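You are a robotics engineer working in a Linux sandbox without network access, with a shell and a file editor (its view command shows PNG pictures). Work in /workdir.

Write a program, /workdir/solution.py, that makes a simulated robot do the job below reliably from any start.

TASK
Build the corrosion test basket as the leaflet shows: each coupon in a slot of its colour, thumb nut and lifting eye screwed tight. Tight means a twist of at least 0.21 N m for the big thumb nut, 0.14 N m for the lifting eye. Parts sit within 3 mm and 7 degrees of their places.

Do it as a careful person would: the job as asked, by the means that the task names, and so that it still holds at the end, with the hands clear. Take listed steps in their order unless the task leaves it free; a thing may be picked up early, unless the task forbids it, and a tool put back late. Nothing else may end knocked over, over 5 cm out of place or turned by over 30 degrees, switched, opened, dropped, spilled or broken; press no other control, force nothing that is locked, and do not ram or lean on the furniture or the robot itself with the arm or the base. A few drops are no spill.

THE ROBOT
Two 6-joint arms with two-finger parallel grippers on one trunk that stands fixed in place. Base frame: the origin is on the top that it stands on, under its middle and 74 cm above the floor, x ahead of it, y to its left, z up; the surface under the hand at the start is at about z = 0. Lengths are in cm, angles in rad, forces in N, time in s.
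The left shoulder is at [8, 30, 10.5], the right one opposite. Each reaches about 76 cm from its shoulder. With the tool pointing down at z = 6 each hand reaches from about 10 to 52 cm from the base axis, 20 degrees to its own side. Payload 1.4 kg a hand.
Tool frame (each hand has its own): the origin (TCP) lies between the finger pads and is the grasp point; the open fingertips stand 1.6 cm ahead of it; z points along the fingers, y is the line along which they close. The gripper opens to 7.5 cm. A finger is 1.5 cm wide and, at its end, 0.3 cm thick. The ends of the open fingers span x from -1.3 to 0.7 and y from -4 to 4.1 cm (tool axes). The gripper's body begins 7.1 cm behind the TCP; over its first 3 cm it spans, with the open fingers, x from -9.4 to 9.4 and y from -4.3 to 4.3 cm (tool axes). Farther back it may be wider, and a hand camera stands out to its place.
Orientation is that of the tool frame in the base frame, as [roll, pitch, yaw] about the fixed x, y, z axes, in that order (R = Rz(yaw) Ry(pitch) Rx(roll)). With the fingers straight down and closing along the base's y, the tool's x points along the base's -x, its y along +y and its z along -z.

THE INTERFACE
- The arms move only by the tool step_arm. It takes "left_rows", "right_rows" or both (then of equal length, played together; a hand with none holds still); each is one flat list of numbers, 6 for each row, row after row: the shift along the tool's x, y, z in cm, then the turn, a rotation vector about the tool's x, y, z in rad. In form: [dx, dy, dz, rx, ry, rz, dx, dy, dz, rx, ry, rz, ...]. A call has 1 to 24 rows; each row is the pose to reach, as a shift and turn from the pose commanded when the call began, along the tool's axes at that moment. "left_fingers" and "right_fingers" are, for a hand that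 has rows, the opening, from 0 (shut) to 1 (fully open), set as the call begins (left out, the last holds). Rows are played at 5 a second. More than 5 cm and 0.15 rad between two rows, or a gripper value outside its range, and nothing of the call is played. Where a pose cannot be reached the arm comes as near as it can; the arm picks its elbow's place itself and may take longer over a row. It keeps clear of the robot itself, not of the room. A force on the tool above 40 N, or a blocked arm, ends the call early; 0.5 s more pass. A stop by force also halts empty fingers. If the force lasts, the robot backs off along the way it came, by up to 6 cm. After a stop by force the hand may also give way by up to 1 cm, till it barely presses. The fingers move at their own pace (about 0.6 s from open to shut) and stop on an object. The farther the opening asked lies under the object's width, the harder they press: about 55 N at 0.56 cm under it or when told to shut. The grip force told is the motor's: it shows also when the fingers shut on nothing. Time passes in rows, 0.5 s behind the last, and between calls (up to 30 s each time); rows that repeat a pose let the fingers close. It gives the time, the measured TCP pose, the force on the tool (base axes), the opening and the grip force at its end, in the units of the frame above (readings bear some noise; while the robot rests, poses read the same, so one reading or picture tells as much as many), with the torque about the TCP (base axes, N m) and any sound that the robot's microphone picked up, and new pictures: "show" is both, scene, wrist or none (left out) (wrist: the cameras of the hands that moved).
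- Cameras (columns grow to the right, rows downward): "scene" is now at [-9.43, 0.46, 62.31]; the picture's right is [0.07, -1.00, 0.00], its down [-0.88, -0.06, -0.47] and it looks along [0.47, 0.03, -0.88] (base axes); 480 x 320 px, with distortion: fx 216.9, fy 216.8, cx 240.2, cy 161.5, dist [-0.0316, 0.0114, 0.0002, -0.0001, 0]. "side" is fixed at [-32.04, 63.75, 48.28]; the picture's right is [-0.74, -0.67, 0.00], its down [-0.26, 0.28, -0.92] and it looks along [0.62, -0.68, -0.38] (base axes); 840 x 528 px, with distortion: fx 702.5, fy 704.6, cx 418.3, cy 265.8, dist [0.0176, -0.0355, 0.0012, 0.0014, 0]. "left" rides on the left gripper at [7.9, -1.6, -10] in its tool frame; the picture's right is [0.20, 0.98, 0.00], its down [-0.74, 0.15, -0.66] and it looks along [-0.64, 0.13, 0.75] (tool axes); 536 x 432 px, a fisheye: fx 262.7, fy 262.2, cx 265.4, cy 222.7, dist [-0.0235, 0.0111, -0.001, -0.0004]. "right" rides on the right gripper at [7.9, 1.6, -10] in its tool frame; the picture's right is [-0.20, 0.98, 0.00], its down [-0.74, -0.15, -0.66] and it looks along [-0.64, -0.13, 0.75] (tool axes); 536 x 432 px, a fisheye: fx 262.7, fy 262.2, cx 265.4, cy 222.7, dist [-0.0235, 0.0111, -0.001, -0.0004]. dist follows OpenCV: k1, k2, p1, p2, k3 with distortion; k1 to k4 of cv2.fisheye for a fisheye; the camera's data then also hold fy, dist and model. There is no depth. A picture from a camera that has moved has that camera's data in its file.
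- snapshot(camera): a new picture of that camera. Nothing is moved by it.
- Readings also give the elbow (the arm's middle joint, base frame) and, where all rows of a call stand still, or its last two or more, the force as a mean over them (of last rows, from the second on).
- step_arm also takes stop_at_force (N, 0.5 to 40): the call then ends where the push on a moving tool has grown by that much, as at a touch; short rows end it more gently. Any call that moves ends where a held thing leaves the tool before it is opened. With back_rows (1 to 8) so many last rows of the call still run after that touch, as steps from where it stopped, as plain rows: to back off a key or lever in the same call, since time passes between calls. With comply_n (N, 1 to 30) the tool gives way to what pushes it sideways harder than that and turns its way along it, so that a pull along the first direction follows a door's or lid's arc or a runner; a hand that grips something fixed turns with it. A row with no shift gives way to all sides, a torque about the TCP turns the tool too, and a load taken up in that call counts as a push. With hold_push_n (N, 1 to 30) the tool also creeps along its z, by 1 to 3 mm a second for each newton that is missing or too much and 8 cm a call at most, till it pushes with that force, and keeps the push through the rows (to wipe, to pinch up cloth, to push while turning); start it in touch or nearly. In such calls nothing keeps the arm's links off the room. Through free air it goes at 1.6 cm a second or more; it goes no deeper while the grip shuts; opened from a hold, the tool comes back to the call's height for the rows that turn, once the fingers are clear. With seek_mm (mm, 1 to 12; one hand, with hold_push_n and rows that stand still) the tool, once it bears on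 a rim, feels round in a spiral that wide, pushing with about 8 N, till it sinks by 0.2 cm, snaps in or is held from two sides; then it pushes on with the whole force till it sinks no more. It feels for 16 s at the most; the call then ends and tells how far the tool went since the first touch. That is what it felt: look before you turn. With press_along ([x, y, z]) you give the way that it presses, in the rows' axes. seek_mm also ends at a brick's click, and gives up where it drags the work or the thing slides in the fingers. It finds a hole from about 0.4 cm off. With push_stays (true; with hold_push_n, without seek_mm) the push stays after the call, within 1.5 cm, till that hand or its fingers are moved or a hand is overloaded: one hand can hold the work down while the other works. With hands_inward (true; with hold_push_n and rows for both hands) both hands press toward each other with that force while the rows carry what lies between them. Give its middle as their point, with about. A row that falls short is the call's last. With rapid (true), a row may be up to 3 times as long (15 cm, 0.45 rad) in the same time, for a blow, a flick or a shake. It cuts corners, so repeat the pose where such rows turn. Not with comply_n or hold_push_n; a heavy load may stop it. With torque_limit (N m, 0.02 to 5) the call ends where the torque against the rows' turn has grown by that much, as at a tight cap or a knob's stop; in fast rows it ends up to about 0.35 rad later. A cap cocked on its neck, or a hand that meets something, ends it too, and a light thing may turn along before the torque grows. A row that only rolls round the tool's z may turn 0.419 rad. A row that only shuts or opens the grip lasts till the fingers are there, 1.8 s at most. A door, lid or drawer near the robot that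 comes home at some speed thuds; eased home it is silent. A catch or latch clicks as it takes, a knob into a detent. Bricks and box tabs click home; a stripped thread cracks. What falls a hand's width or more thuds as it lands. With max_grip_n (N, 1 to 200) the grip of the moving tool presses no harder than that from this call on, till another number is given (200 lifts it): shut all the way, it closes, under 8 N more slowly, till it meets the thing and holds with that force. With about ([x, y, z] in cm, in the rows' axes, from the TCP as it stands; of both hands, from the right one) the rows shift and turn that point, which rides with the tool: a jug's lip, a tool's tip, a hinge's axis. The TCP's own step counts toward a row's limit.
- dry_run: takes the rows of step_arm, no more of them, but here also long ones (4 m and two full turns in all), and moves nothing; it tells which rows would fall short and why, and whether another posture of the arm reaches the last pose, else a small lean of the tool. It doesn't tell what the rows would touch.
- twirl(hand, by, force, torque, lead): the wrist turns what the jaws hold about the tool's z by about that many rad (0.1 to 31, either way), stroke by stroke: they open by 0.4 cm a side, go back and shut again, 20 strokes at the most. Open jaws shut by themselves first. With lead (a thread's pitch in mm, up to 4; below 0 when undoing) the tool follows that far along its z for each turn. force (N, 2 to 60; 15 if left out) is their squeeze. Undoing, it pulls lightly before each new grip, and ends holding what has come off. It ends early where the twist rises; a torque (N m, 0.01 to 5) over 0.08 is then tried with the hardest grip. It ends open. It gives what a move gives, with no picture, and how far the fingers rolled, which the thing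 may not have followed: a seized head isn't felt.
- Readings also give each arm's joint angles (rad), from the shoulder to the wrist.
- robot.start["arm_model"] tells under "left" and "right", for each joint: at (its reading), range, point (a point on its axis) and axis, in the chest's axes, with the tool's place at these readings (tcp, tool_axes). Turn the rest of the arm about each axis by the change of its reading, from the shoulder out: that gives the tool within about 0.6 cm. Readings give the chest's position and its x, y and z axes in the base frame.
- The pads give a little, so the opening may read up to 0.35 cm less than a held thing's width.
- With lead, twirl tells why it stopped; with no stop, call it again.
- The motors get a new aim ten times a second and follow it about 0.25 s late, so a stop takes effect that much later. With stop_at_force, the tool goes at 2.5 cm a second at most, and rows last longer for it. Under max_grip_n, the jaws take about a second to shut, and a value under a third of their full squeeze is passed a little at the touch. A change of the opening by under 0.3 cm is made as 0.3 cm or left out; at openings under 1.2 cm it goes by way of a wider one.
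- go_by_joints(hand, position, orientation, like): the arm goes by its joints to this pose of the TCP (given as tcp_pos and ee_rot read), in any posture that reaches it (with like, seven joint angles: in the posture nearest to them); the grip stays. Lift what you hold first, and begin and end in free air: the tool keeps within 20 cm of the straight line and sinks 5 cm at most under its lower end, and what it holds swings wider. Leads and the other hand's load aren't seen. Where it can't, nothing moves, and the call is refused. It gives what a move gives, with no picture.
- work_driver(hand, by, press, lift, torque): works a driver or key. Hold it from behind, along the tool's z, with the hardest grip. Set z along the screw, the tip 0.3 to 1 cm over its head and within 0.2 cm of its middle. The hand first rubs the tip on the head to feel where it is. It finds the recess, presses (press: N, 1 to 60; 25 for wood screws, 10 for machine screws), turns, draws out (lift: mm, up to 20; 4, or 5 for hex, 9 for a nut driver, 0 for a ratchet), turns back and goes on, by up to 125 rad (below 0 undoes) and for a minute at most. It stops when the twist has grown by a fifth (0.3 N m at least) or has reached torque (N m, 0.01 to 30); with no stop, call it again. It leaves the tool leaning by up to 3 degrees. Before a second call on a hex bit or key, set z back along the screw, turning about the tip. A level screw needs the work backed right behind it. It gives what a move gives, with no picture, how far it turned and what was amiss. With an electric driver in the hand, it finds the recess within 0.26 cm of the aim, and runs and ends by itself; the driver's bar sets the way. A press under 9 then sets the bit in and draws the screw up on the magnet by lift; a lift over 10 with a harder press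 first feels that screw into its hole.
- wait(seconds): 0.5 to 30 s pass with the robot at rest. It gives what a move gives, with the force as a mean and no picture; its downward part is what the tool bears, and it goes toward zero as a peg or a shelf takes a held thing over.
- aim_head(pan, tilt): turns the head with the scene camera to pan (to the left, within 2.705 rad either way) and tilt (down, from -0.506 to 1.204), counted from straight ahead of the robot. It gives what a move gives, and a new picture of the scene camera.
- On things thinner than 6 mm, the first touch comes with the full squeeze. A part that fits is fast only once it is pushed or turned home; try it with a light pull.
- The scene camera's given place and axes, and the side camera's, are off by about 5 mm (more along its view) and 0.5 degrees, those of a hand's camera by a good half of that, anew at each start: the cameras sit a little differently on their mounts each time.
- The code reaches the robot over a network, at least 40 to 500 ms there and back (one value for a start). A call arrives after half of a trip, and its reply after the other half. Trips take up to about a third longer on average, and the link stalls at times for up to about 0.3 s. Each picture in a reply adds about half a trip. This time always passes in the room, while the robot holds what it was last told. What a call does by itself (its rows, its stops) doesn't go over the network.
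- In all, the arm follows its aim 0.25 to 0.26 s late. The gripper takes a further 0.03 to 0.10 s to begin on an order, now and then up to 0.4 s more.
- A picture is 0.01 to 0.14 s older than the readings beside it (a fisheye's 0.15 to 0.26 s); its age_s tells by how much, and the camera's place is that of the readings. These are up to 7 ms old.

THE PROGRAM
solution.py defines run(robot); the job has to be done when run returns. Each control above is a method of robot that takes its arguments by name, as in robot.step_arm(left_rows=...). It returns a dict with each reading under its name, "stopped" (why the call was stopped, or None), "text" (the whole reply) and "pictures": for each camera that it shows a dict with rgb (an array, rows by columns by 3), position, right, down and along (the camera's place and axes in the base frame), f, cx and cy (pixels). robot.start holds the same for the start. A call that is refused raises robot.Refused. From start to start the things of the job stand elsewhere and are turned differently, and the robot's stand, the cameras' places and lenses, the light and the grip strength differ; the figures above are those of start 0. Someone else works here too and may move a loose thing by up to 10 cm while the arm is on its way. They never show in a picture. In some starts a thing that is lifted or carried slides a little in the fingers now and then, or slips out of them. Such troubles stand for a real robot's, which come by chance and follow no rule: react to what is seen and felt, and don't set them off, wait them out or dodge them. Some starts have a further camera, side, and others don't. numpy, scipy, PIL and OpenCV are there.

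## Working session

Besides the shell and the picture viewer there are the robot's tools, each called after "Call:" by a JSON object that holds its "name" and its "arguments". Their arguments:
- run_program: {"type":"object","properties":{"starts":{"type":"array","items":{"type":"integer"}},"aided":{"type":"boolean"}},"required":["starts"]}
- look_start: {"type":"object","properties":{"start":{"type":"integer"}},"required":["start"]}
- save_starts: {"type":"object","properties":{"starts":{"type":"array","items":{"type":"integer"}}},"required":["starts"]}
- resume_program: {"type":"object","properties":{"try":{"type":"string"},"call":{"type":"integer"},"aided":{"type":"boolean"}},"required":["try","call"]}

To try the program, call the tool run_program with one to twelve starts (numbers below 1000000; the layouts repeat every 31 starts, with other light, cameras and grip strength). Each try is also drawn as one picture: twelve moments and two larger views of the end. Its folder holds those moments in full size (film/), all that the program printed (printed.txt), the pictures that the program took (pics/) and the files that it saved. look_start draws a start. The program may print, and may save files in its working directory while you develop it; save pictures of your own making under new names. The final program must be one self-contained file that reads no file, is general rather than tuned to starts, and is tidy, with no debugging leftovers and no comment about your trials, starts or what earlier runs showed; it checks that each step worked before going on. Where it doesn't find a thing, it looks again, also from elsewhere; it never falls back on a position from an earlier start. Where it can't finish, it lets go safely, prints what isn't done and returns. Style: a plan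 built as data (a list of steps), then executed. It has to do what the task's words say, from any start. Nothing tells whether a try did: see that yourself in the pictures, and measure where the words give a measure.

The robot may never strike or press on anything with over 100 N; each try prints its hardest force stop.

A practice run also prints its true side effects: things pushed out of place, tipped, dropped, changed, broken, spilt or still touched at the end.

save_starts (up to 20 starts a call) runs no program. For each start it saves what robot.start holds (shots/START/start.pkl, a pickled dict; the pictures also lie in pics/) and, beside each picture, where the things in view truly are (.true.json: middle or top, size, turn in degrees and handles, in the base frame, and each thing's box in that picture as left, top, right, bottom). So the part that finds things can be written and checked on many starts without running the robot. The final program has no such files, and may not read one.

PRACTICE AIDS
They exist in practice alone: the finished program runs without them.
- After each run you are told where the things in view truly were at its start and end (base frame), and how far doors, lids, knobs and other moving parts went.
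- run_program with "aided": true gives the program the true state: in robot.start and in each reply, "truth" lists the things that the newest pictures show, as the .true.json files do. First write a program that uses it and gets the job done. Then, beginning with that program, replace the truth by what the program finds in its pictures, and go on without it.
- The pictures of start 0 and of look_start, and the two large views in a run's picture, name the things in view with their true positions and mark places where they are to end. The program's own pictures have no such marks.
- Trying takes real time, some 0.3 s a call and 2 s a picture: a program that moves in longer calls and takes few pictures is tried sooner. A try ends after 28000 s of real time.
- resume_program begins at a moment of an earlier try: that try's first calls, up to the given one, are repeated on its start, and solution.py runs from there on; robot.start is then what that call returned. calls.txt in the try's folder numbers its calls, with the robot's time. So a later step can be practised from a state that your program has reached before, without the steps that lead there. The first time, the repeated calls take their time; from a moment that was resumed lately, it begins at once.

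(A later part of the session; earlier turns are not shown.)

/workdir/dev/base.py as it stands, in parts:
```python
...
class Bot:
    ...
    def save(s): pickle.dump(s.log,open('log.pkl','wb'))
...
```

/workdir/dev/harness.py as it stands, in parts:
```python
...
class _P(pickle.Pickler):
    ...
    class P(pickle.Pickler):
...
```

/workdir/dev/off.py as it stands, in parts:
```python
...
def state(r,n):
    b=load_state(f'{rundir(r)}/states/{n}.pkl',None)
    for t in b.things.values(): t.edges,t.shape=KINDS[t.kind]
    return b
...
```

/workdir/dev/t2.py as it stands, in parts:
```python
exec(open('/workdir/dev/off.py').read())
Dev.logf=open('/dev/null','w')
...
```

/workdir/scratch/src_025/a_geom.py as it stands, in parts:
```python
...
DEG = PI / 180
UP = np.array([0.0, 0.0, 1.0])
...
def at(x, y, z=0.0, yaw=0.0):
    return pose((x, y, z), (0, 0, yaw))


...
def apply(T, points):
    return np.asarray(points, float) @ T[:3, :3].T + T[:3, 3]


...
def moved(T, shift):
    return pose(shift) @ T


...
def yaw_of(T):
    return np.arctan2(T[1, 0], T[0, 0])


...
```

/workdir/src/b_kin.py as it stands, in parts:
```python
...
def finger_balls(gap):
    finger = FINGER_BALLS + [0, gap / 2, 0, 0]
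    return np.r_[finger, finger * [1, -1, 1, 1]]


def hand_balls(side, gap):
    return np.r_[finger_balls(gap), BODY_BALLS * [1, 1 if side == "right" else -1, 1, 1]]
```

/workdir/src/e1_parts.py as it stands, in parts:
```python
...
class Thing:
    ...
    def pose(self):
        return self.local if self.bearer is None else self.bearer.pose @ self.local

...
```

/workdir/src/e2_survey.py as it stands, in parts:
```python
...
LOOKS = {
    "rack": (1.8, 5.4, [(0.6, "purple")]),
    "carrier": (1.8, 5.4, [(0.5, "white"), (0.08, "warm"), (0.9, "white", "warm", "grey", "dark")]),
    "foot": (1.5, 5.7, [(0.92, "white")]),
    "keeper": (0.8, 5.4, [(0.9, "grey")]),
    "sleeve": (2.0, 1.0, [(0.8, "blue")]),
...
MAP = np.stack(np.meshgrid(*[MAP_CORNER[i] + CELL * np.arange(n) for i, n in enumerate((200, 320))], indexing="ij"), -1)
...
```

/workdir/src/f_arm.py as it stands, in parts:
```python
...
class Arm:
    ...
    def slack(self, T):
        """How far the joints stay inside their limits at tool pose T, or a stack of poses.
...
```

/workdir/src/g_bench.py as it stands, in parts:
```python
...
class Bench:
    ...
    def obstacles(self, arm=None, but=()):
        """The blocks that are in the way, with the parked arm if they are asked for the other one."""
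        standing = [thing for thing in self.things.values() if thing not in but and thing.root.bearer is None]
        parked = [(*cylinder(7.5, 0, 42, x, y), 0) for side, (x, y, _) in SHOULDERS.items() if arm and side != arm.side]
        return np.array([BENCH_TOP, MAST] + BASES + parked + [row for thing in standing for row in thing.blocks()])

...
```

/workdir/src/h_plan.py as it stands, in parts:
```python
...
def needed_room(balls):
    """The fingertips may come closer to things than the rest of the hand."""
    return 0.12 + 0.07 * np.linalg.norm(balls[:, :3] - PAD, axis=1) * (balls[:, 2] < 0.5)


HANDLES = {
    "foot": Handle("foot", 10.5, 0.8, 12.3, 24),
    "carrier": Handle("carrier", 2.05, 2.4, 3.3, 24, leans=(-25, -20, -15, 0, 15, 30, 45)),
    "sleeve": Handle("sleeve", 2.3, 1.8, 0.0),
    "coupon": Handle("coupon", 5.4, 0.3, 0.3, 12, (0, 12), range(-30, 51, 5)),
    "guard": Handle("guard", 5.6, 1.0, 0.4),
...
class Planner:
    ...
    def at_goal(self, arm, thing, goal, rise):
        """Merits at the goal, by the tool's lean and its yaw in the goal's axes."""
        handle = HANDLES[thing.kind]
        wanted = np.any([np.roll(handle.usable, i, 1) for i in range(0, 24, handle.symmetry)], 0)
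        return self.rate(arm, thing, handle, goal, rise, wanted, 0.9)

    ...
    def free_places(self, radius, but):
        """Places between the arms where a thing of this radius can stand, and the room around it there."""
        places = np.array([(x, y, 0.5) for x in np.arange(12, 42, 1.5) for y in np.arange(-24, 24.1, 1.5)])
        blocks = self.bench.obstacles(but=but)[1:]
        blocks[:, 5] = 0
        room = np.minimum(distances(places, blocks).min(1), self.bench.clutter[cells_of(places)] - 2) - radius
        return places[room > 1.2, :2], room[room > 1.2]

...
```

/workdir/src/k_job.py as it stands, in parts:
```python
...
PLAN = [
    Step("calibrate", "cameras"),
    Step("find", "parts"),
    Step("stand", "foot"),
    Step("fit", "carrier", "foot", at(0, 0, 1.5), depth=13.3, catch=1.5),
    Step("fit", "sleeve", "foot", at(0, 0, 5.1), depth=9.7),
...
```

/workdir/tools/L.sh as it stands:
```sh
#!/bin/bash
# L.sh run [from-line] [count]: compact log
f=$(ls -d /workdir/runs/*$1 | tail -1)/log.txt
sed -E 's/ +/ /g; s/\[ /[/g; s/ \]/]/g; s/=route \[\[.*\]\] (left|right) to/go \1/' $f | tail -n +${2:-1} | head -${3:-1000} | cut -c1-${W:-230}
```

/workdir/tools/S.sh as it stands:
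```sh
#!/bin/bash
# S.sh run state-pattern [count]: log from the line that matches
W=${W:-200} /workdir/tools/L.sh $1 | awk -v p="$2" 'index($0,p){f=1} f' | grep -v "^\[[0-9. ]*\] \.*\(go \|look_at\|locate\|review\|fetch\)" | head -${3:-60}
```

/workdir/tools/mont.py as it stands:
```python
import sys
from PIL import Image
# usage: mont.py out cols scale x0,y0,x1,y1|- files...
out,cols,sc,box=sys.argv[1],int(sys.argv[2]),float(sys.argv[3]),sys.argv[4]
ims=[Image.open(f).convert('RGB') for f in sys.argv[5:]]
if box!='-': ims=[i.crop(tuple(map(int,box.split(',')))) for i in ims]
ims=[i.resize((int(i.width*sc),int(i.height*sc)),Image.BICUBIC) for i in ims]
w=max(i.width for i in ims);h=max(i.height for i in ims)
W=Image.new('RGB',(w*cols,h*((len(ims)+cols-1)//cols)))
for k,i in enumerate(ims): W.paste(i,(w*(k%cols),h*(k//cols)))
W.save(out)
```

```bash
cd /workdir && tools/S.sh 026_start0 "fit sleeve" 100 | cut -c1-170
```

```text
[67 147.4] STATE 67 4 fit sleeve
[67 147.4] fit <fit sleeve>
[68 147.4] ..pick sleeve grip(2.3 right) foot
[74 167.6] fit37 sight_rack share 0.85 n 242 moved [-0.01 -0.07 0.26 -0.26 0.31 0.25]
[74 167.6] fit38 spot_sleeve share 0.92 n 57 moved [-0.04 0.05 -0.03 -0.26 0.16 -0.]
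[74 167.6] ...=see True right sleeve est [23.59 -24.67 -0.03] yaw -0.0 tilt 0.0 TRUE [23.6, -25.2, 2.0] z0 0.0 yaw 103.0 tilt 0
[75 170.2] ...=settle None miss [0.09 -0. -0.01] rot [-0.04 0.16 0.19] droop [0 0 0 0 0 0]
[78 176.4] ...=settle None miss [-0.07 0.05 -0.05] rot [-0.07 -0.03 -0.07] droop [-1 3 -8 6 1 0]
[79 178.7] ...=fingers None tcp [23.94 -25.02 3.85] lean 30 gap 1.68 F [0. 0.8 0.] lag [-3 3 -10 7 1 0]
[80 180.7] ..=pick None tcp [24.02 -25.1 6.84] lean 30 gap 1.68 F [-1. 0.9 -0.3] lag [2 -1 -4 4 2 -1]
[80 180.7] .insert sleeve 9.70 0.00
[80 180.7] ..take_aim sleeve 9.70
[82 184.6] fit39 in_hand_sleeve share 0.55 n 21 moved [-0.05 0.02 0.01 -0.06 -1.23 -0.09]
[82 184.6] fit40 in_hand_sleeve share 0.51 n 19 moved [-0.04 0.02 -0.01 0. -1.34 -0.01]
[82 184.6] fit41 in_hand_sleeve share 0.72 n 26 moved [-0.04 -0. -0.01 0.09 -0.46 0.12]
[82 184.6] fit42 in_hand_sleeve share 0.55 n 21 moved [-0.03 0.05 0.01 -0.22 0.09 -0.32]
[82 184.6] fit43 in_hand_sleeve share 0.61 n 23 moved [-0.03 0.05 0.02 -0.2 -0.03 -0.29]
[82 184.6] fit44 in_hand_sleeve share 0.50 n 18 moved [0.05 0.03 -0.02 -0.23 0.14 -0.31]
[82 184.6] ...=see True right sleeve est [12.95 0.13 16.42] yaw -4.4 tilt 1.4 inhand [-1.6 0.03 3.58] TRUE [13.1, -0.2, 18.2] z0 16.2 yaw 99.0 tilt 1
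[82 184.6] fit45 sight_foot share 0.81 n 175 moved [-0.03 0.04 0.03 0.13 -0.06 -0.32]
[82 184.6] ...=see True right foot est [15.15 1.67 0.24] yaw 145.3 tilt 0.3 TRUE [15.7, 1.4, 7.4] z0 0.0 yaw 144.0 tilt 0
[86 192.5] ..=settle None miss [-0.07 -0.05 0.05] rot [0.26 -0.14 -0.13] droop [-6 1 -4 -1 5 0]
[87 194.7] ..=push_to 0.60 to 8.70 rel [-0.11 -0.06 9.3 0.81 0.02 -0.03] F [1.5 -0.5 1.6]
[88 196.5] ..=push_to 0.59 to 6.20 rel [-0.24 0.07 6.79 1.11 1.28 -0.26] F [0.7 -0.1 1.]
[89 198.3] ..=push_to 1.46 to 3.70 rel [-0.33 0.11 5.16 1.93 1.59 -0.28] F [1.5 -3.7 4.4]
[89 198.3] TROUBLE the sleeve sticks on the rod
[89 198.3] recover <fit sleeve>
[90 200.8] fit <fit sleeve>
[90 200.8] .insert sleeve 9.70 0.00
[90 200.8] ..take_aim sleeve 9.70
[92 202.2] fit46 in_hand_sleeve share 0.62 n 24 moved [-0. -0.03 0.03 0.01 0.82 0.03]
[92 202.2] fit47 in_hand_sleeve share 0.53 n 21 moved [0.01 0.01 0.05 0.02 0.12 0.02]
[92 202.2] fit48 in_hand_sleeve share 0.58 n 22 moved [0.05 -0.03 0. -0.12 1.16 -0.13]
[92 202.2] fit49 in_hand_sleeve share 0.46 n 17 moved [-0.02 -0.01 0.05 0.03 0.38 0.05]
[92 202.2] fit50 in_hand_sleeve share 0.39 n 15 moved [-0.02 0.02 0.05 0.03 0.21 0.02]
[92 202.2] fit51 in_hand_sleeve share 0.54 n 20 moved [-0.06 -0.03 0.03 0.05 -2.09 0.09]
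[92 202.2] ...=see True right sleeve est [12.97 0.51 16.61] yaw -4.7 tilt 0.9 inhand [-1.57 -0. 3.63] TRUE [13.7, 0.2, 18.6] z0 16.5 yaw 95.0 tilt 5
[92 202.2] fit52 sight_foot share 0.79 n 161 moved [-0.02 -0.12 -0.15 -0.46 -0.01 0.08]
[92 202.2] ...=see True right foot est [15.04 1.67 0.16] yaw 145.4 tilt 0.2 TRUE [15.7, 1.4, 7.4] z0 0.0 yaw 144.0 tilt 0
[94 205.4] ..=settle None miss [-0.08 -0.02 0.03] rot [-0.18 0. 0.11] droop [-6 1 -4 -1 5 0]
[95 207.6] ..=push_to 0.03 to 8.70 rel [-0.03 0.07 8.73 0.22 0.02 -0.16] F [-1. 0.6 0.3]
[96 209.5] ..=push_to 0.64 to 6.20 rel [-0.11 0.08 6.84 0.44 0.45 -0.31] F [1.8 0.1 0.4]
[97 211.3] ..=push_to 1.32 to 3.70 rel [-0.2 0.13 5.02 1.93 1.39 -0.64] F [2.3 -2.1 4.7]
[97 211.3] TROUBLE the sleeve sticks on the rod
[97 211.3] recover <fit sleeve>
[98 213.9] fit <fit sleeve>
[98 213.9] .insert sleeve 9.70 0.00
[98 213.9] ..take_aim sleeve 9.70
[100 215.4] fit53 in_hand_sleeve share 0.61 n 23 moved [-0.01 0.01 -0.01 0.12 0.27 0.15]
[100 215.4] fit54 in_hand_sleeve share 0.63 n 26 moved [-0.03 0.03 0.04 0.11 0.1 0.12]
[100 215.4] fit55 in_hand_sleeve share 0.60 n 24 moved [-0.07 0.05 0.08 0.07 -0.06 0.06]
[100 215.4] fit56 in_hand_sleeve share 0.67 n 24 moved [-0.04 0.01 0.04 -0.09 -0.21 -0.12]
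[100 215.4] fit57 in_hand_sleeve share 0.62 n 24 moved [-0.06 0.04 0.08 -0.07 -0.28 -0.11]
[100 215.4] fit58 in_hand_sleeve share 0.53 n 20 moved [0.04 -0. -0.01 -0.07 1.68 -0.09]
[100 215.4] ...=see True right sleeve est [12.9 0.39 16.47] yaw -4.7 tilt 0.6 inhand [-1.57 -0. 3.63] TRUE [13.5, 0.1, 18.6] z0 16.5 yaw 95.0 tilt 4
[100 215.4] fit59 sight_foot share 0.82 n 173 moved [-0.01 0.06 0.53 0.04 0.19 0.03]
[100 215.4] ...=see True right foot est [15.03 1.62 0.1] yaw 145.4 tilt 0.1 TRUE [15.7, 1.4, 7.4] z0 0.0 yaw 144.0 tilt 0
[104 223.0] ..=settle None miss [-0.1 0.08 -0.06] rot [0.03 -0.19 0.15] droop [-8 5 -9 3 7 4]
[105 225.2] ..=push_to -0.11 to 8.70 rel [0.01 0.02 8.59 0.04 0.02 -0.17] F [0.4 -0.5 -0.8]
[106 226.8] ..=push_to 0.45 to 6.20 rel [-0.04 0.04 6.65 0.43 0.54 -0.24] F [1. 0. 2.3]
[107 228.6] ..=push_to 1.27 to 3.70 rel [-0.13 0.03 4.97 1.36 1.55 -0.54] F [1.7 -2.5 3.]
[107 228.6] TROUBLE the sleeve sticks on the rod
[107 228.6] recover <fit sleeve>
[108 231.2] fit <fit sleeve>
[108 231.2] .insert sleeve 9.70 0.00
[108 231.2] ..take_aim sleeve 9.70
[110 232.7] fit60 in_hand_sleeve share 0.64 n 25 moved [0. -0.01 -0.02 -0.04 -0.39 -0.04]
[110 232.7] fit61 in_hand_sleeve share 0.61 n 23 moved [0. 0.02 0.01 0.03 -0.73 0.03]
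[110 232.7] fit62 in_hand_sleeve share 0.60 n 24 moved [0. 0.05 0.02 -0.01 1.44 -0.05]
[110 232.7] fit63 in_hand_sleeve share 0.50 n 19 moved [-0.04 -0. 0.03 -0.08 -0.33 -0.1]
[110 232.7] fit64 in_hand_sleeve share 0.59 n 23 moved [-0.02 0.03 0.03 -0. -0.49 -0.02]
[110 232.7] fit65 in_hand_sleeve share 0.54 n 21 moved [-0.07 -0.02 0.01 0.02 -2.4 0.03]
[110 232.7] ...=see True right sleeve est [12.9 0.46 16.43] yaw -4.4 tilt 0.5 inhand [-1.59 -0.01 3.6] TRUE [13.4, 0.3, 18.5] z0 16.5 yaw 95.0 tilt 4
[110 232.7] fit66 sight_foot share 0.87 n 185 moved [-0. -0.04 -0.09 0. 0.27 0.05]
[110 232.7] ...=see True right foot est [15.07 1.6 0.09] yaw 145.4 tilt 0.2 TRUE [15.7, 1.4, 7.4] z0 0.0 yaw 144.0 tilt 0
[114 240.3] ..=settle None miss [0.04 0.03 0.06] rot [0.17 0.05 0.07] droop [-4 3 -7 1 6 3]
[115 242.6] ..=push_to -0.03 to 8.70 rel [-0.04 0.06 8.67 0.04 0.02 0.04] F [0.3 1.1 -0.1]
[116 244.4] ..=push_to 0.29 to 6.20 rel [-0.07 -0.02 6.49 0.02 0.28 -0.14] F [-1. -1. -0.7]
[117 246.2] ..=push_to 1.12 to 3.70 rel [-0.15 0.01 4.82 0.94 1.15 -0.44] F [1.6 -1.6 1.9]
[117 246.2] TROUBLE the sleeve sticks on the rod
[117 246.2] recover <fit sleeve>
[118 248.8] fit <fit sleeve>
[118 248.8] .insert sleeve 9.70 0.00
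[118 248.8] ..take_aim sleeve 9.70
[120 250.3] fit67 in_hand_sleeve share 0.58 n 22 moved [-0. 0. 0.01 0.06 0.63 0.08]
[120 250.3] fit68 in_hand_sleeve share 0.54 n 21 moved [0.01 0.03 0.03 0.11 -0.5 0.12]
[120 250.3] fit69 in_hand_sleeve share 0.57 n 23 moved [0.04 0. 0.04 0.09 0.42 0.11]
[120 250.3] fit70 in_hand_sleeve share 0.50 n 19 moved [-0.04 0.01 0.03 -0.05 -0.21 -0.08]
[120 250.3] fit71 in_hand_sleeve share 0.50 n 19 moved [-0.04 0.01 0.03 -0.05 -0.21 -0.08]
[120 250.3] fit72 in_hand_sleeve share 0.53 n 20 moved [0.03 -0. 0.01 -0.07 1.05 -0.09]
[120 250.3] ...=see True right sleeve est [12.74 0.41 16.54] yaw -4.3 tilt 0.8 inhand [-1.56 -0.01 3.63] TRUE [13.3, 0.2, 18.7] z0 16.6 yaw 95.0 tilt 3
[120 250.3] fit73 sight_foot share 0.85 n 177 moved [-0.08 -0.06 -0.13 -0.09 0.32 0.05]
[120 250.3] ...=see True right foot est [15.02 1.58 0.06] yaw 145.4 tilt 0.3 TRUE [15.7, 1.4, 7.4] z0 0.0 yaw 144.0 tilt 0
[123 255.6] ..=settle None miss [-0.02 0.06 -0.03] rot [-0.09 0.05 -0.16] droop [-5 3 -8 4 6 3]
[124 257.8] ..=push_to 0.51 to 8.70 rel [0.03 0.1 9.21 0.29 -0.06 0.04] F [1.7 -0.2 2.3]
[125 259.6] ..=push_to 0.46 to 6.20 rel [0. 0.04 6.66 0.5 0.14 -0.14] F [0. -0.9 -0.9]
[126 261.4] ..=push_to 1.24 to 3.70 rel [-0.14 0.08 4.94 1.37 0.64 -0.51] F [1.2 -2.6 3.6]
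[126 261.4] TROUBLE the sleeve sticks on the rod
[126 261.4] recover <fit sleeve>
[127 264.1] fit <fit sleeve>
```

```bash
cd /workdir && cat dev/p1.py dev/lib.py dev/off.py dev/map.py; grep -h "STATE\|=station\|pick .*grip" runs/026_start1/log.txt runs/026_start29/log.txt | cut -c1-100
```

```text
exec(open('/workdir/dev/lib.py').read())
class R: pass
def world(s):
    r=R(); r.start=pickle.load(open(f'/workdir/shots/{s}/start.pkl','rb')); b=Bench(r); T=truth(s)
    for k in LOOKS:
        P=tpose(T,k)
        b.add(k,P,EYE_LYING if k=='eye' else None)
    S=Survey(View(r.start['pictures']['scene'])); S.explain(b.obstacles()[len(BASES)+2:],2.5)
    taken=S.mask(0.,'white')&(MAP[...,0]>42)&(np.abs(MAP[...,1])<24)
    taken=cv2.morphologyEx(taken.astype(np.uint8),cv2.MORPH_OPEN,disc(1.3)); b.clutter=CELL*cv2.distanceTransform(1-taken,cv2.DIST_L2,5)
    return b
def desc(g,T):
    if not g.merit: return '-'
    G=T@g.hold; q=inverse(g.arm.side,G); lean=np.arcsin(-G[2,0])/DEG
    return f'{g.arm.side[0]}{g.merit:.1f}({lean:.0f})'
if __name__=='__main__':
  for s in map(int,sys.argv[1:]):
    b=world(s); P=Planner(b); steps=PLAN[3:]; t0=time.time(); foot=b.things['foot']
    g,c=P.station(steps); pre=''
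    while c>20 and len(pre)<60 and (cl:=P.clearing(steps)): cl[0].local=cl[1].goal; pre+=f'clear {cl[0].name} to {cl[1].goal[:2,3]} '; g,c=P.station(steps)
    out=pre+f'{s} t{time.time()-t0:.0f} cost {c:.1f} {foot.pose[:2,3]} '
    if g: foot.local=g.goal; out+=f'-> {g.goal[:2,3]} {desc(g,g.goal)} '
    for st in steps:
        t=b.things[st.part]; goal=b.things[st.on].pose@st.seat
        if st.action=='screw': g=P.stroke(t,goal); out+=' scr:'+desc(g,goal); t.local=st.seat; continue
        g,_=P.direct(t,goal,st.depth+.8); out+=' '+t.kind[:2]+':'
        if g.merit<1.2 and t.bearer is None:
            d=P.detour(t,goal,st.depth+.8)
            if d.merit>g.merit: out+='via'+desc(d,t.pose); t.local=d.goal; g,_=P.direct(t,goal,st.depth+.8)
        out+=desc(g,g.goal); t.local,t.bearer=st.seat,b.things[st.on]
    print(out,flush=True)
import sys,glob,pickle,os,time
sys.path.insert(0,'/workdir/tools')
exec(''.join(open(f).read() for f in sorted(glob.glob('/workdir/src/*.py'))))
from tab import truth
from PIL import Image
np.set_printoptions(precision=2,suppress=True,linewidth=170)
NAMES={'foot': 'basket foot', 'carrier': 'slotted carrier', 'keeper': 'keeper disc', 'sleeve': 'spacer sleeve', 'nut': 'big thumb nut', 'eye': 'lifting eye','rack':'thick washer'}
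def tpose(T,k):
    l=[t for t in T if t['name']==NAMES[k]]
    if not l: return None
    t=l[0]
    if k=='rack': return at(*t['centre'][:2],0,(t['yaw']+90)*DEG)@at(10.5,3.2)
    return at(*t['centre'][:2],0,t['yaw']*DEG)
# offline replay of saved sightings: exec this, then see_case(run, n)
import sys,glob,os
os.environ['OFFLINE']='1'
exec(''.join(open(f).read() for f in sorted(glob.glob('/workdir/src/*.py'))+['/workdir/dev/harness.py','/workdir/dev/trace.py']))
os.makedirs('/workdir/runs/000_off',exist_ok=True); os.chdir('/workdir/runs/000_off'); Dev.logf=sys.stdout
def rundir(r): return sorted(glob.glob(f'/workdir/runs/*{r}'))[-1]
def case(r,n):
    eyes,arm,view,thing,Dev.truth=load_state(f'{rundir(r)}/sees/{n}.pkl',None)
    for t in eyes.bench.things.values(): t.edges,t.shape=KINDS[t.kind]
    for a in eyes.bench.arms.values(): a.__dict__.setdefault('shunned',[])
    return eyes,arm,view,thing
def state(r,n):
    b=load_state(f'{rundir(r)}/states/{n}.pkl',None)
    for t in b.things.values(): t.edges,t.shape=KINDS[t.kind]
    return b
if __name__=='__main__' and len(sys.argv)>2 and sys.argv[0].endswith('off.py'):
    for n in sys.argv[2:]:
        eyes,arm,view,thing=case(sys.argv[1],n); eyes.see(arm,view,thing)
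# map.py N...: top view of layouts with free places and screw feasibility
exec(open('/workdir/dev/p1.py').read().split("if __name__")[0])
def draw(b,extra=()):
    im=np.full((560,880,3),255,np.uint8); P=lambda x,y:(int(440-8*y),int(500-8*x))
    g=(b.clutter<.5)
    for x,y in MAP[g]: cv2.circle(im,P(x,y),2,(200,200,200),-1)
    for x,y,hx,hy,r,lo,hi,yaw in b.obstacles()[1:]:
        if r: cv2.circle(im,P(x,y),int(8*r),(0,0,0),1)
        else: cv2.polylines(im,[np.array([P(*apply(at(x,y,0,yaw),(a*hx,c*hy,0))[:2]) for a,c in((1,1),(1,-1),(-1,-1),(-1,1))])],True,(0,0,0),1)
    for n in LOOKS: cv2.putText(im,n,P(*b.things[n].pose[:2,3]),0,.45,(0,0,200),1)
    for xy,c in extra: cv2.circle(im,P(*xy),3,c,-1)
    return im
if __name__=='__main__':
    ims=[]
    for s in map(int,sys.argv[1:]):
        b=world(s); Pl=Planner(b); foot=b.things['foot']; sp,room=Pl.free_places(6.,[foot]); eye=b.things['eye']
        im0=draw(b); L=foot.local; ex=[]
        for p in sp:
            foot.local=at(*p); m=Pl.stroke(eye,at(*p,13.6)).merit; ex.append((p,(0,180,0) if m else (255,0,0)))
        foot.local=L; ims.append(draw(b,ex))
    Image.fromarray(np.vstack(ims)).save('/workdir/scratch/a.png')
[   0    0.0] STATE 0 0 calibrate cameras
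[   6   16.0] STATE 6 1 find parts
[  26   68.8] STATE 26 2 stand foot
[  27   68.8] .=station [grip(2.4 left),52.78] 
[  27   68.8] .pick foot grip(2.4 left) None
[  44  126.6] STATE 44 3 fit carrier
[  45  126.6] ..pick carrier grip(2.1 left) foot
[  71  188.8] STATE 71 4 fit sleeve
[  72  188.8] ..pick sleeve grip(1.9 right) foot
[  96  249.5] STATE 96 5 fit coupon 1
[  97  249.5] ..pick coupon 1 grip(2.5 left) carrier
[ 124  311.9] STATE 124 6 fit coupon 2
[ 132  331.6] ..pick coupon 2 grip(2.5 left) carrier
[ 154  386.0] STATE 154 7 fit coupon 3
[ 155  386.0] ..pick coupon 3 grip(2.3 left) carrier
[ 174  431.0] STATE 174 8 fit coupon 4
[ 175  431.0] ..pick coupon 4 grip(2.3 left) carrier
[ 194  473.9] STATE 194 9 fit coupon 5
[ 195  473.9] ..pick coupon 5 grip(2.3 right) carrier
[ 203  498.0] ..pick coupon 5 grip(2.3 right) carrier
[ 219  532.2] STATE 219 10 fit coupon 6
[   0    0.0] STATE 0 0 calibrate cameras
[   6   14.0] STATE 6 1 find parts
[  44   98.8] STATE 44 2 stand foot
[  45   98.8] .=station [grip(2.4 left),57.42] 
[  45   98.8] .pick carrier grip(2.3 left) None
[  63  161.5] .=station [grip(2.4 left),56.48] 
[  63  161.5] .pick foot grip(2.4 left) None
[  78  208.3] STATE 78 3 fit carrier
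[  79  208.3] ..pick carrier grip(2.3 left) foot
[ 104  258.3] STATE 104 4 fit sleeve
[ 105  258.3] ..pick sleeve grip(0.8 right) foot
[ 136  323.0] STATE 136 5 fit coupon 1
[ 137  323.0] ..pick coupon 1 grip(2.3 left) carrier
[ 158  369.7] STATE 158 6 fit coupon 2
[ 159  369.7] ..pick coupon 2 grip(2.3 left) carrier
[ 175  395.7] STATE 175 7 fit coupon 3
[ 176  395.7] ..pick coupon 3 grip(2.3 right) carrier
[ 194  432.8] STATE 194 8 fit coupon 4
[ 195  432.8] ..pick coupon 4 grip(2.5 right) carrier
[ 213  465.4] STATE 213 9 fit coupon 5
[ 214  465.4] ..pick coupon 5 grip(2.3 left) carrier
[ 236  514.4] STATE 236 10 fit coupon 6
[ 237  514.4] ..pick coupon 6 grip(2.3 left) carrier
[ 255  546.6] STATE 255 11 fit guard rod 1
[ 256  546.6] ..pick guard rod 1 grip(2.5 right) carrier
[ 276  587.4] STATE 276 12 fit guard rod 2
[ 277  587.4] ..pick guard rod 2 grip(2.5 right) carrier
[ 296  622.0] STATE 296 13 fit guard rod 3
[ 297  622.0] ..pick guard rod 3 grip(2.1 right) carrier
[ 315  654.8] STATE 315 14 fit keeper
[ 316  654.8] ..pick keeper grip(2.4 left) foot
[ 337  697.1] STATE 337 15 fit washer
[ 338  697.1] ..pick washer grip(2.1 right) foot
[ 356  731.8] ..pick washer grip(2.4 right) foot
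[ 372  760.1] STATE 372 16 fit nut
[ 373  760.1] ..pick nut grip(2.2 right) foot
[ 400  807.1] STATE 400 17 screw nut
[ 498  981.4] STATE 498 18 fit eye
```

```bash
cd /workdir && cat src/c_vision.py src/d_fit.py
```

```text
# ---------------------------------------------------------------- pictures

GREY, RED, BLUE = (1 / 3, 1 / 3, 1 / 3), (1, 0, 0), (0, 0, 1)


class View:
    """A picture with its lens and the camera's pose in the base frame."""

    def __init__(self, picture):
        self.rgb = np.asarray(picture["rgb"], np.float32)
        self.focal = np.array([picture["f"], picture.get("fy", picture["f"])])
        self.centre = np.array([picture["cx"], picture["cy"]])
        self.fisheye = picture.get("model") == "fisheye"
        self.k = np.array(picture.get("dist", [0] * 5), float)
        self.pose = np.eye(4)
        axes = np.stack([picture[name] for name in ("right", "down", "along")], 1)
        self.pose[:3, :3] = Rotation.from_matrix(axes).as_matrix()
        self.pose[:3, 3] = picture["position"]

    def pixels(self, points):
        """Pixels of points given in the camera's axes."""
        xy, z, k = points[..., :2], points[..., 2], self.k
        r = np.maximum(np.linalg.norm(xy, axis=-1), 1e-9)
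        if self.fisheye:
            a = np.arctan2(r, z)
            a2 = a * a
            bent = a * (1 + a2 * (k[0] + a2 * (k[1] + a2 * (k[2] + a2 * k[3]))))
        else:
            a = np.minimum(r / np.maximum(z, 1e-3), 3)
            bent = a * (1 + a * a * (k[0] + a * a * k[1]))
        return xy * (bent / r)[..., None] * self.focal + self.centre

    def project(self, points):
        return self.pixels(apply(inv(self.pose), points))

    def inside(self, uv, border=3):
        rows, cols = self.rgb.shape[:2]
        ok = (uv[..., 0] > border) & (uv[..., 0] < cols - 1 - border)
        ok &= (uv[..., 1] > border) & (uv[..., 1] < rows - 1 - border)
        if self.fisheye:
            ok &= np.linalg.norm(uv - self.centre, axis=-1) < 1.02 * self.focal[0] - border
        return ok

    def sample(self, uv):
        uv = uv.astype(np.float32)
        flat = uv if uv.ndim == 3 else uv[None]
        got = cv2.remap(self.rgb, flat[..., 0], flat[..., 1], cv2.INTER_CUBIC, borderMode=cv2.BORDER_REPLICATE)
        return got if uv.ndim == 3 else got[0]


# An edge is a row: its point, its direction (the shape lies to the left, as the camera sees it),
# the colour mix in which the shape is the brighter side, and 1 where either side may be brighter.

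def edge_rows(points, directions, mix):
    either = mix is None
    return np.c_[points, directions, np.tile([*(GREY if either else mix), either], (len(points), 1))]


def dark(mix):
    return tuple(-m for m in mix)


def ring(centre, radius, mix=None, count=24, span=(0, 2 * PI)):
    a = span[0] + (np.arange(count) + 0.5) / count * (span[1] - span[0])
    c, s, o = np.cos(a), np.sin(a), np.zeros(count)
    return edge_rows(np.asarray(centre) + radius * np.c_[c, s, o], np.c_[-s, c, o], mix)


def line(a, b, mix=None, count=6, trim=0.12):
    a, b = np.asarray(a, float), np.asarray(b, float)
    length = norm(b - a)
    along = np.linspace(trim, length - trim, count) if count > 1 else np.array([length / 2])
    way = (b - a) / length
    return edge_rows(a + along[:, None] * way, np.tile(way, (count, 1)), mix)


def flanks(eye, centre, radius, low, high, mix=None, count=8):
    """The two outlines of an upright cylinder seen from eye."""
    to_eye = eye[:2] - centre[:2]
    if norm(to_eye) < 1.3 * radius:
        return np.zeros((0, 10))
    facing, half = np.arctan2(to_eye[1], to_eye[0]), np.arccos(radius / norm(to_eye))
    right, left = (np.r_[centre[:2], 0] + polar(radius, facing + s * half) for s in (1, -1))
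    return np.r_[line(right + low * UP, right + high * UP, mix, count),
                 line(left + high * UP, left + low * UP, mix, count)]


def near_arc(eye, centre, radius, mix=None, count=16, share=0.9, far=False):
    """The part of a level circle that faces the eye (or faces away)."""
    to_eye = eye[:2] - np.asarray(centre)[:2]
    if norm(to_eye) < 1.15 * radius:
        return ring(centre, radius, mix, count) if far else np.zeros((0, 10))
    facing, half = np.arctan2(to_eye[1], to_eye[0]), np.arccos(radius / norm(to_eye))
    if far:
        facing, half = facing + PI, PI - half
    return ring(centre, radius, mix, count, (facing - share * half, facing + share * half))


def placed(T, edges):
    out = edges.copy()
    out[:, :3] = apply(T, edges[:, :3])
    out[:, 3:6] = edges[:, 3:6] @ T[:3, :3].T
    return out


# A solid is convex: rows (normal, offset) of the planes that bound it.

def prism(radius, low, high, x=0.0, y=0.0, sides=16):
    normals = np.array([polar(1, 2 * PI * i / sides) for i in range(sides)])
    return np.r_[np.c_[normals, normals @ [x, y, 0] + radius], [[0, 0, 1, high], [0, 0, -1, -low]]]


def block(low, high):
    return np.r_[np.c_[np.eye(3), high], np.c_[-np.eye(3), -np.asarray(low, float)]]


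def solid_at(T, solid):
    normals = solid[:, :3] @ T[:3, :3].T
    return np.c_[normals, solid[:, 3] + normals @ T[:3, 3]]


def hidden(eye, points, solids, margin):
    """Which points lie behind one of the solids, each grown by margin."""
    rays, out = points - eye, np.zeros(len(points), bool)
    for solid in solids:
        slope = rays @ solid[:, :3].T
        slope[np.abs(slope) < 1e-9] = 1e-9
        hit = (solid[:, 3] + margin - solid[:, :3] @ eye) / slope
        enter = np.where(slope < 0, hit, 0).max(1)
        leave = np.where(slope > 0, hit, 1).min(1)
        out |= np.maximum(enter, 0) < np.minimum(leave, 1)
    return out


GLOW = 0.13  # pixels by which the bright side of an edge spreads
SLOPE_KERNEL = np.array([[-0.03, -0.14, -0.33, -0.30, 0, 0.30, 0.33, 0.14, 0.03]], np.float32)


def find_edges(view, edges, reach):
    """Looks across each edge (in camera axes) for a step in the picture.

    Returns the edge's pixel, its outward normal, the step's offset along that normal, and the step's height."""
    uv = view.pixels(edges[:, :3])
    along = view.pixels(edges[:, :3] + 0.01 * edges[:, 3:6]) - uv
    along /= np.maximum(np.linalg.norm(along, axis=1, keepdims=True), 1e-9)
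    normal = np.c_[-along[:, 1], along[:, 0]]
    offsets = np.arange(-np.ceil(reach) - 2.5, np.ceil(reach) + 2.6, 0.5)
    across = uv[:, None] + offsets[:, None] * normal[:, None]
    colours = sum(view.sample(across + side * along[:, None]) for side in (-0.8, 0, 0.8)) / 3
    slopes = -cv2.filter2D(colours, -1, SLOPE_KERNEL, borderType=cv2.BORDER_REPLICATE)
    height = np.where(edges[:, 9:] > 0, np.sqrt((slopes ** 2).mean(2)), np.einsum("nkc,nc->nk", slopes, edges[:, 6:9]))
    left, middle, right = height[:, :-2], height[:, 1:-1], height[:, 2:]
    offsets = offsets[1:-1]
    merit = np.where((middle >= left) & (middle > right) & (np.abs(offsets) <= reach), np.maximum(middle, 0), 0)
    merit = np.sqrt(merit) * np.exp(-0.5 * (offsets / reach) ** 2)
    rows, best = np.arange(len(uv)), merit.argmax(1)
    a, b, c = left[rows, best], middle[rows, best], right[rows, best]
    offset = offsets[best] + 0.25 * np.clip((c - a) / np.maximum(2 * b - a - c, 1e-6), -1, 1)
    offset -= GLOW * np.sign(slopes[rows, best + 1].sum(1))
    return uv, normal, offset, np.where((merit[rows, best] > 0) & view.inside(uv), b, 0)


def visible_edges(view, model, T, screens):
    """The model's edges at pose T that no screen (a solid in the base frame) hides, in the model's own axes."""
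    edges = model(apply(inv(T), view.pose[:3, 3]))
    points = apply(T, edges[:, :3])
    return edges[view.inside(view.project(points)) & ~hidden(view.pose[:3, 3], points, screens, 0.12)]


def search(view, model, guesses, span, step, screens=(), plane=np.eye(3)[:2]):
    """Slides the model from each guess over a grid in the plane of two axes. Returns the pose where most edges match."""
    smooth = cv2.GaussianBlur(view.rgb, (0, 0), 1.3)
    slope_u, slope_v = (cv2.Sobel(smooth, -1, *order, scale=1 / 8) for order in ((1, 0), (0, 1)))
    grid = np.arange(-round(span / step), round(span / step) + 1) * step
    shifts = np.array([(x, y) for x in grid for y in grid if np.hypot(x, y) <= span + step / 2]) @ plane
    to_camera, best = inv(view.pose), (guesses[0], 0.0)
    for guess in guesses:
        edges = placed(to_camera @ guess, visible_edges(view, model, guess, screens))
        if len(edges) < 8:
            continue
        points = edges[:, :3] + (shifts @ to_camera[:3, :3].T)[:, None]
        uv = view.pixels(points)
        along = view.pixels(edges[:, :3] + 0.01 * edges[:, 3:6]) - view.pixels(edges[:, :3])
        along /= np.maximum(np.linalg.norm(along, axis=1, keepdims=True), 1e-9)
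        u, v = uv[..., 0].astype(np.float32), uv[..., 1].astype(np.float32)
        du, dv = cv2.remap(slope_u, u, v, cv2.INTER_LINEAR), cv2.remap(slope_v, u, v, cv2.INTER_LINEAR)
        inward = du * along[:, 1:] - dv * along[:, :1]
        askew = np.sqrt(((du * along[:, :1] + dv * along[:, 1:]) ** 2).mean(2))
        height = np.where(edges[:, 9] > 0, np.sqrt((inward ** 2).mean(2)), (inward * edges[:, 6:9]).sum(2))
        score = (height / (np.abs(height) + 2 * askew + 3) * view.inside(uv)).sum(1)
        if score.max() > best[1]:
            best = moved(guess, shifts[score.argmax()]), score.max()
    return best[0]


class Fit:
    """A model's pose after fitting, how well the picture fixes it, and the share of its edges that were found."""

    def __init__(self, T, information, share, count):
        self.pose, self.information, self.share, self.count = T, information, share, count


def fit(view, model, guess, spread, screens=(), reaches=(4, 3, 2, 1.5, 1.5), least_step=5.0, prior=None):
    """Moves the model onto the picture's edges; spread is how far it may lie off the prior, in its own axes."""
    T, to_camera = guess, inv(view.pose)
    prior = guess if prior is None else prior
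    stiffness = np.diag(1 / np.square(spread))
    for reach in reaches:
        edges = visible_edges(view, model, T, screens)
        if len(edges) < 6:
            return Fit(T, np.zeros((6, 6)), 0.0, 0)
        uv, normal, offset, height = find_edges(view, placed(to_camera @ T, edges), reach)
        nudged = [apply(to_camera @ T @ pose(d[:3], d[3:]), edges[:, :3]) for d in np.eye(6) * 1e-4]
        J = np.stack([((view.pixels(p) - uv) * normal).sum(1) for p in nudged], 1) / 1e-4
        trust = np.where(height > least_step, height / (height + 3 * least_step), 0) / 0.35 ** 2
        pull = stiffness @ twist(inv(T) @ prior)
        d, scale = np.zeros(6), reach / 2
        for _ in range(5):
            weight = trust / (1 + ((offset - J @ d) / scale) ** 2) ** 2
            information = J.T @ (weight[:, None] * J)
            d = np.linalg.solve(information + stiffness, J.T @ (weight * offset) + pull)
            scale = max(0.85 * scale, reach / 3)
        T = T @ pose(d[:3], d[3:])
    found = (trust > 0) & (np.abs(offset - J @ d) < 0.6)
    return Fit(T, information, float(found.mean()), int(found.sum()))
```

```bash
cd /workdir && cat > dev/p2.py <<'E'
# p2.py RUN:STATE ... top view of saved states
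exec(open('/workdir/dev/off.py').read().split("if __name__")[0])
def draw(b,extra=()):
    im=np.full((560,880,3),255,np.uint8); P=lambda x,y:(int(440-8*y),int(500-8*x))
    for x,y in MAP[b.clutter<.5]: cv2.circle(im,P(x,y),2,(200,200,200),-1)
    for x,y,hx,hy,r,lo,hi,yaw in b.obstacles()[1:]:
        if r: cv2.circle(im,P(x,y),int(8*r),(0,0,0),1)
        else: cv2.polylines(im,[np.array([P(*apply(at(x,y,0,yaw),(a*hx,c*hy,0))[:2]) for a,c in((1,1),(1,-1),(-1,-1),(-1,1))])],True,(0,0,0),1)
    for n in LOOKS: cv2.putText(im,n,P(*b.things[n].pose[:2,3]),0,.45,(0,0,200),1)
    for xy,c in extra: cv2.circle(im,P(*xy),3,c,-1)
    return im
if __name__=='__main__':
    ims=[]
    for a in sys.argv[1:]:
        b=state(*a.split(':')); sp,room=b.planner.free_places(6.,[b.things['foot']])
        ims.append(draw(b.bench,[(p,(0,180,0)) for p in sp]))
    Image.fromarray(np.vstack(ims)).save('/workdir/scratch/a.png')
E
python3 dev/p2.py 026_start1:26 026_start29:44; python3 dev/p1.py 1 29
```

```text
1 t5 cost 2.3 [21.1 18.2] -> [30.  6.] l2.4(20)  ca:l2.2(-25) sl:r2.2(-30) co:l2.6(5) co:r2.1(15) co:r2.3(15) co:l2.3(35) co:l2.3(35) co:r2.3(35) gu:r2.4(20) gu:r2.4(-10) gu:r2.5(-10) ke:l2.4(20) wa:l2.4(20) nu:r2.4(20) scr:l2.1(10) ey:l2.0(80) scr:l1.8(5)
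29 t19 cost 11.1 [36.6 10.3] -> [27.  9.] l2.4(20)  ca:l2.1(-25) sl:r2.1(-30) co:l2.3(15) co:r2.5(-15) co:l2.3(15) co:r2.3(15) co:l2.3(35) co:r2.4(-10) gu:r2.5(-10) gu:r2.4(20) gu:r2.5(-10) ke:l2.4(20) wa:r2.4(20) nu:r2.4(20) scr:l2.3(0) ey:viar0.9(42)r1.9(90) scr:l2.0(5)
```

View /workdir/scratch/a.png

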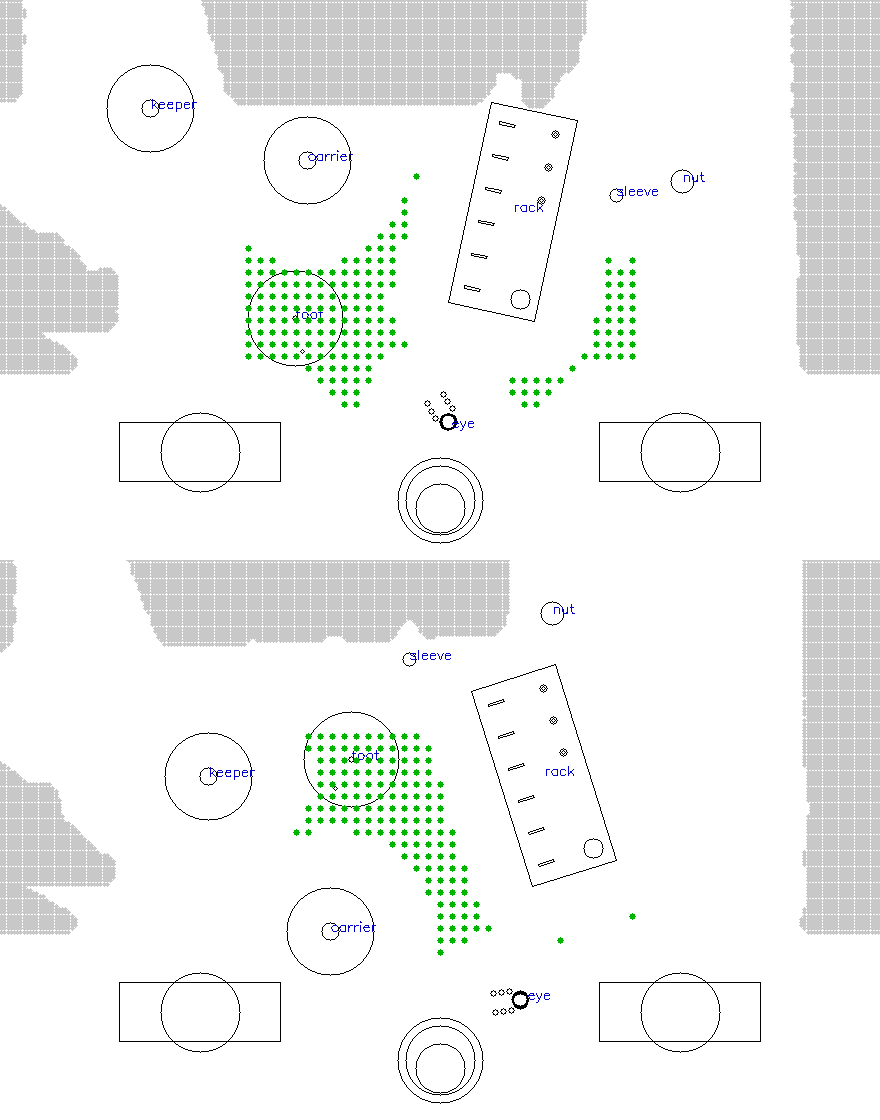

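```bash
cd /workdir && cat > scratch/q.py <<'E'
exec(open('/workdir/dev/off.py').read().split("if __name__")[0])
b=state('026_start1',219); t=b.things['coupon 6']; h=HANDLES['coupon']
print(t.pose[:3,3], yaw_of(t.pose)/DEG)
for arm in b.arms:
    for i,lean in enumerate(range(-30,51,5)):
        for y in (0,12):
            T=t.pose@h.holds[i,y]; s=min(arm.slack(T),arm.slack(moved(T,h.hover*UP)))
            if s>0:
                balls=np.r_[hand_balls(arm.side,2.1),finger_balls(.3)]
                room=b.bench.room(T[None],balls,b.bench.obstacles(arm,[t]))[0]; r=room/needed_room(balls)
                print(arm.side,lean,y,round(s,2),h.usable[i,y],r.min().round(2),balls[r.argmin()],apply(T,balls[r.argmin(),:3]), b.planner.at_goal(arm,t,b.things['carrier'].pose@PLAN[10].seat,2.2)[i,[0,12]])
E
python3 scratch/q.py; python3 tools/mont.py scratch/a.png 2 0.9 - shots/1/pics/*side.png shots/29/pics/*scene.png  start0/pics/000_side.png shots/1/pics/*scene.png; ls shots/1/pics shots/29/pics
```

```text
[46.71 -7.5   0.4 ] 79.38433204630036
left -30 0 0.05 True -2.0 [-2.5 -2.4 -5.6  1.3] [50.09 -2.47 11.03] [0. 0.]
left -25 0 0.01 True -2.0 [-2.5 -2.4 -5.6  1.3] [50.01 -2.88 11.46] [1.62 0.  ]
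left 45 12 0.05 True -2.1 [-0.5  2.4 -5.6  1.3] [49.87 -3.66 11.68] [0. 0.]
left 50 12 0.27 True -2.1 [-0.5  2.4 -5.6  1.3] [49.95 -3.24 11.29] [0. 0.]
right -30 12 0.03 True -1.02 [-0.4   3.8  -8.3   1.25] [ 49.5  -13.2   14.42] [0. 0.]
right -25 12 0.02 True -1.51 [-0.4   3.8  -8.3   1.25] [ 49.64 -12.5   14.8 ] [0. 0.]
right -20 12 0.0 True -1.51 [-0.4   3.8  -8.3   1.25] [ 49.77 -11.77  15.11] [0. 0.]
right 15 0 0.12 True -1.35 [-5.4  -3.8  -8.3   1.25] [50.96 -5.41 16.89] [0. 0.]
right 20 0 0.24 True -1.51 [-0.4  -3.8  -8.3   1.25] [ 49.93 -10.94  15.42] [0. 0.]
right 25 0 0.35 True -1.51 [-0.4  -3.8  -8.3   1.25] [ 49.79 -11.7   15.18] [0.   0.11]
right 30 0 0.45 True -1.51 [-0.4  -3.8  -8.3   1.25] [ 49.65 -12.43  14.87] [0.   1.99]
right 35 0 0.54 True -1.46 [-2.6  -3.8  -8.3   1.25] [ 49.85 -11.36  15.74] [0.  2.3]
right 40 0 0.64 True -1.46 [-2.6  -3.8  -8.3   1.25] [ 49.7  -12.14  15.45] [0.   2.25]
right 45 0 0.74 True -1.46 [-2.6  -3.8  -8.3   1.25] [ 49.56 -12.89  15.08] [0.   2.21]
right 50 0 0.68 True -1.35 [-5.4  -3.8  -8.3   1.25] [ 49.76 -11.83  16.78] [0.   2.16]
shots/1/pics:
000_left.json
000_left.png
000_left.true.json
000_right.json
000_right.png
000_right.true.json
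000_scene.json
000_scene.png
000_scene.true.json
000_side.json
000_side.png
000_side.true.json

shots/29/pics:
000_left.json
000_left.png
000_left.true.json
000_right.json
000_right.png
000_right.true.json
000_scene.json
000_scene.png
000_scene.true.json
000_side.json
000_side.png
000_side.true.json
```

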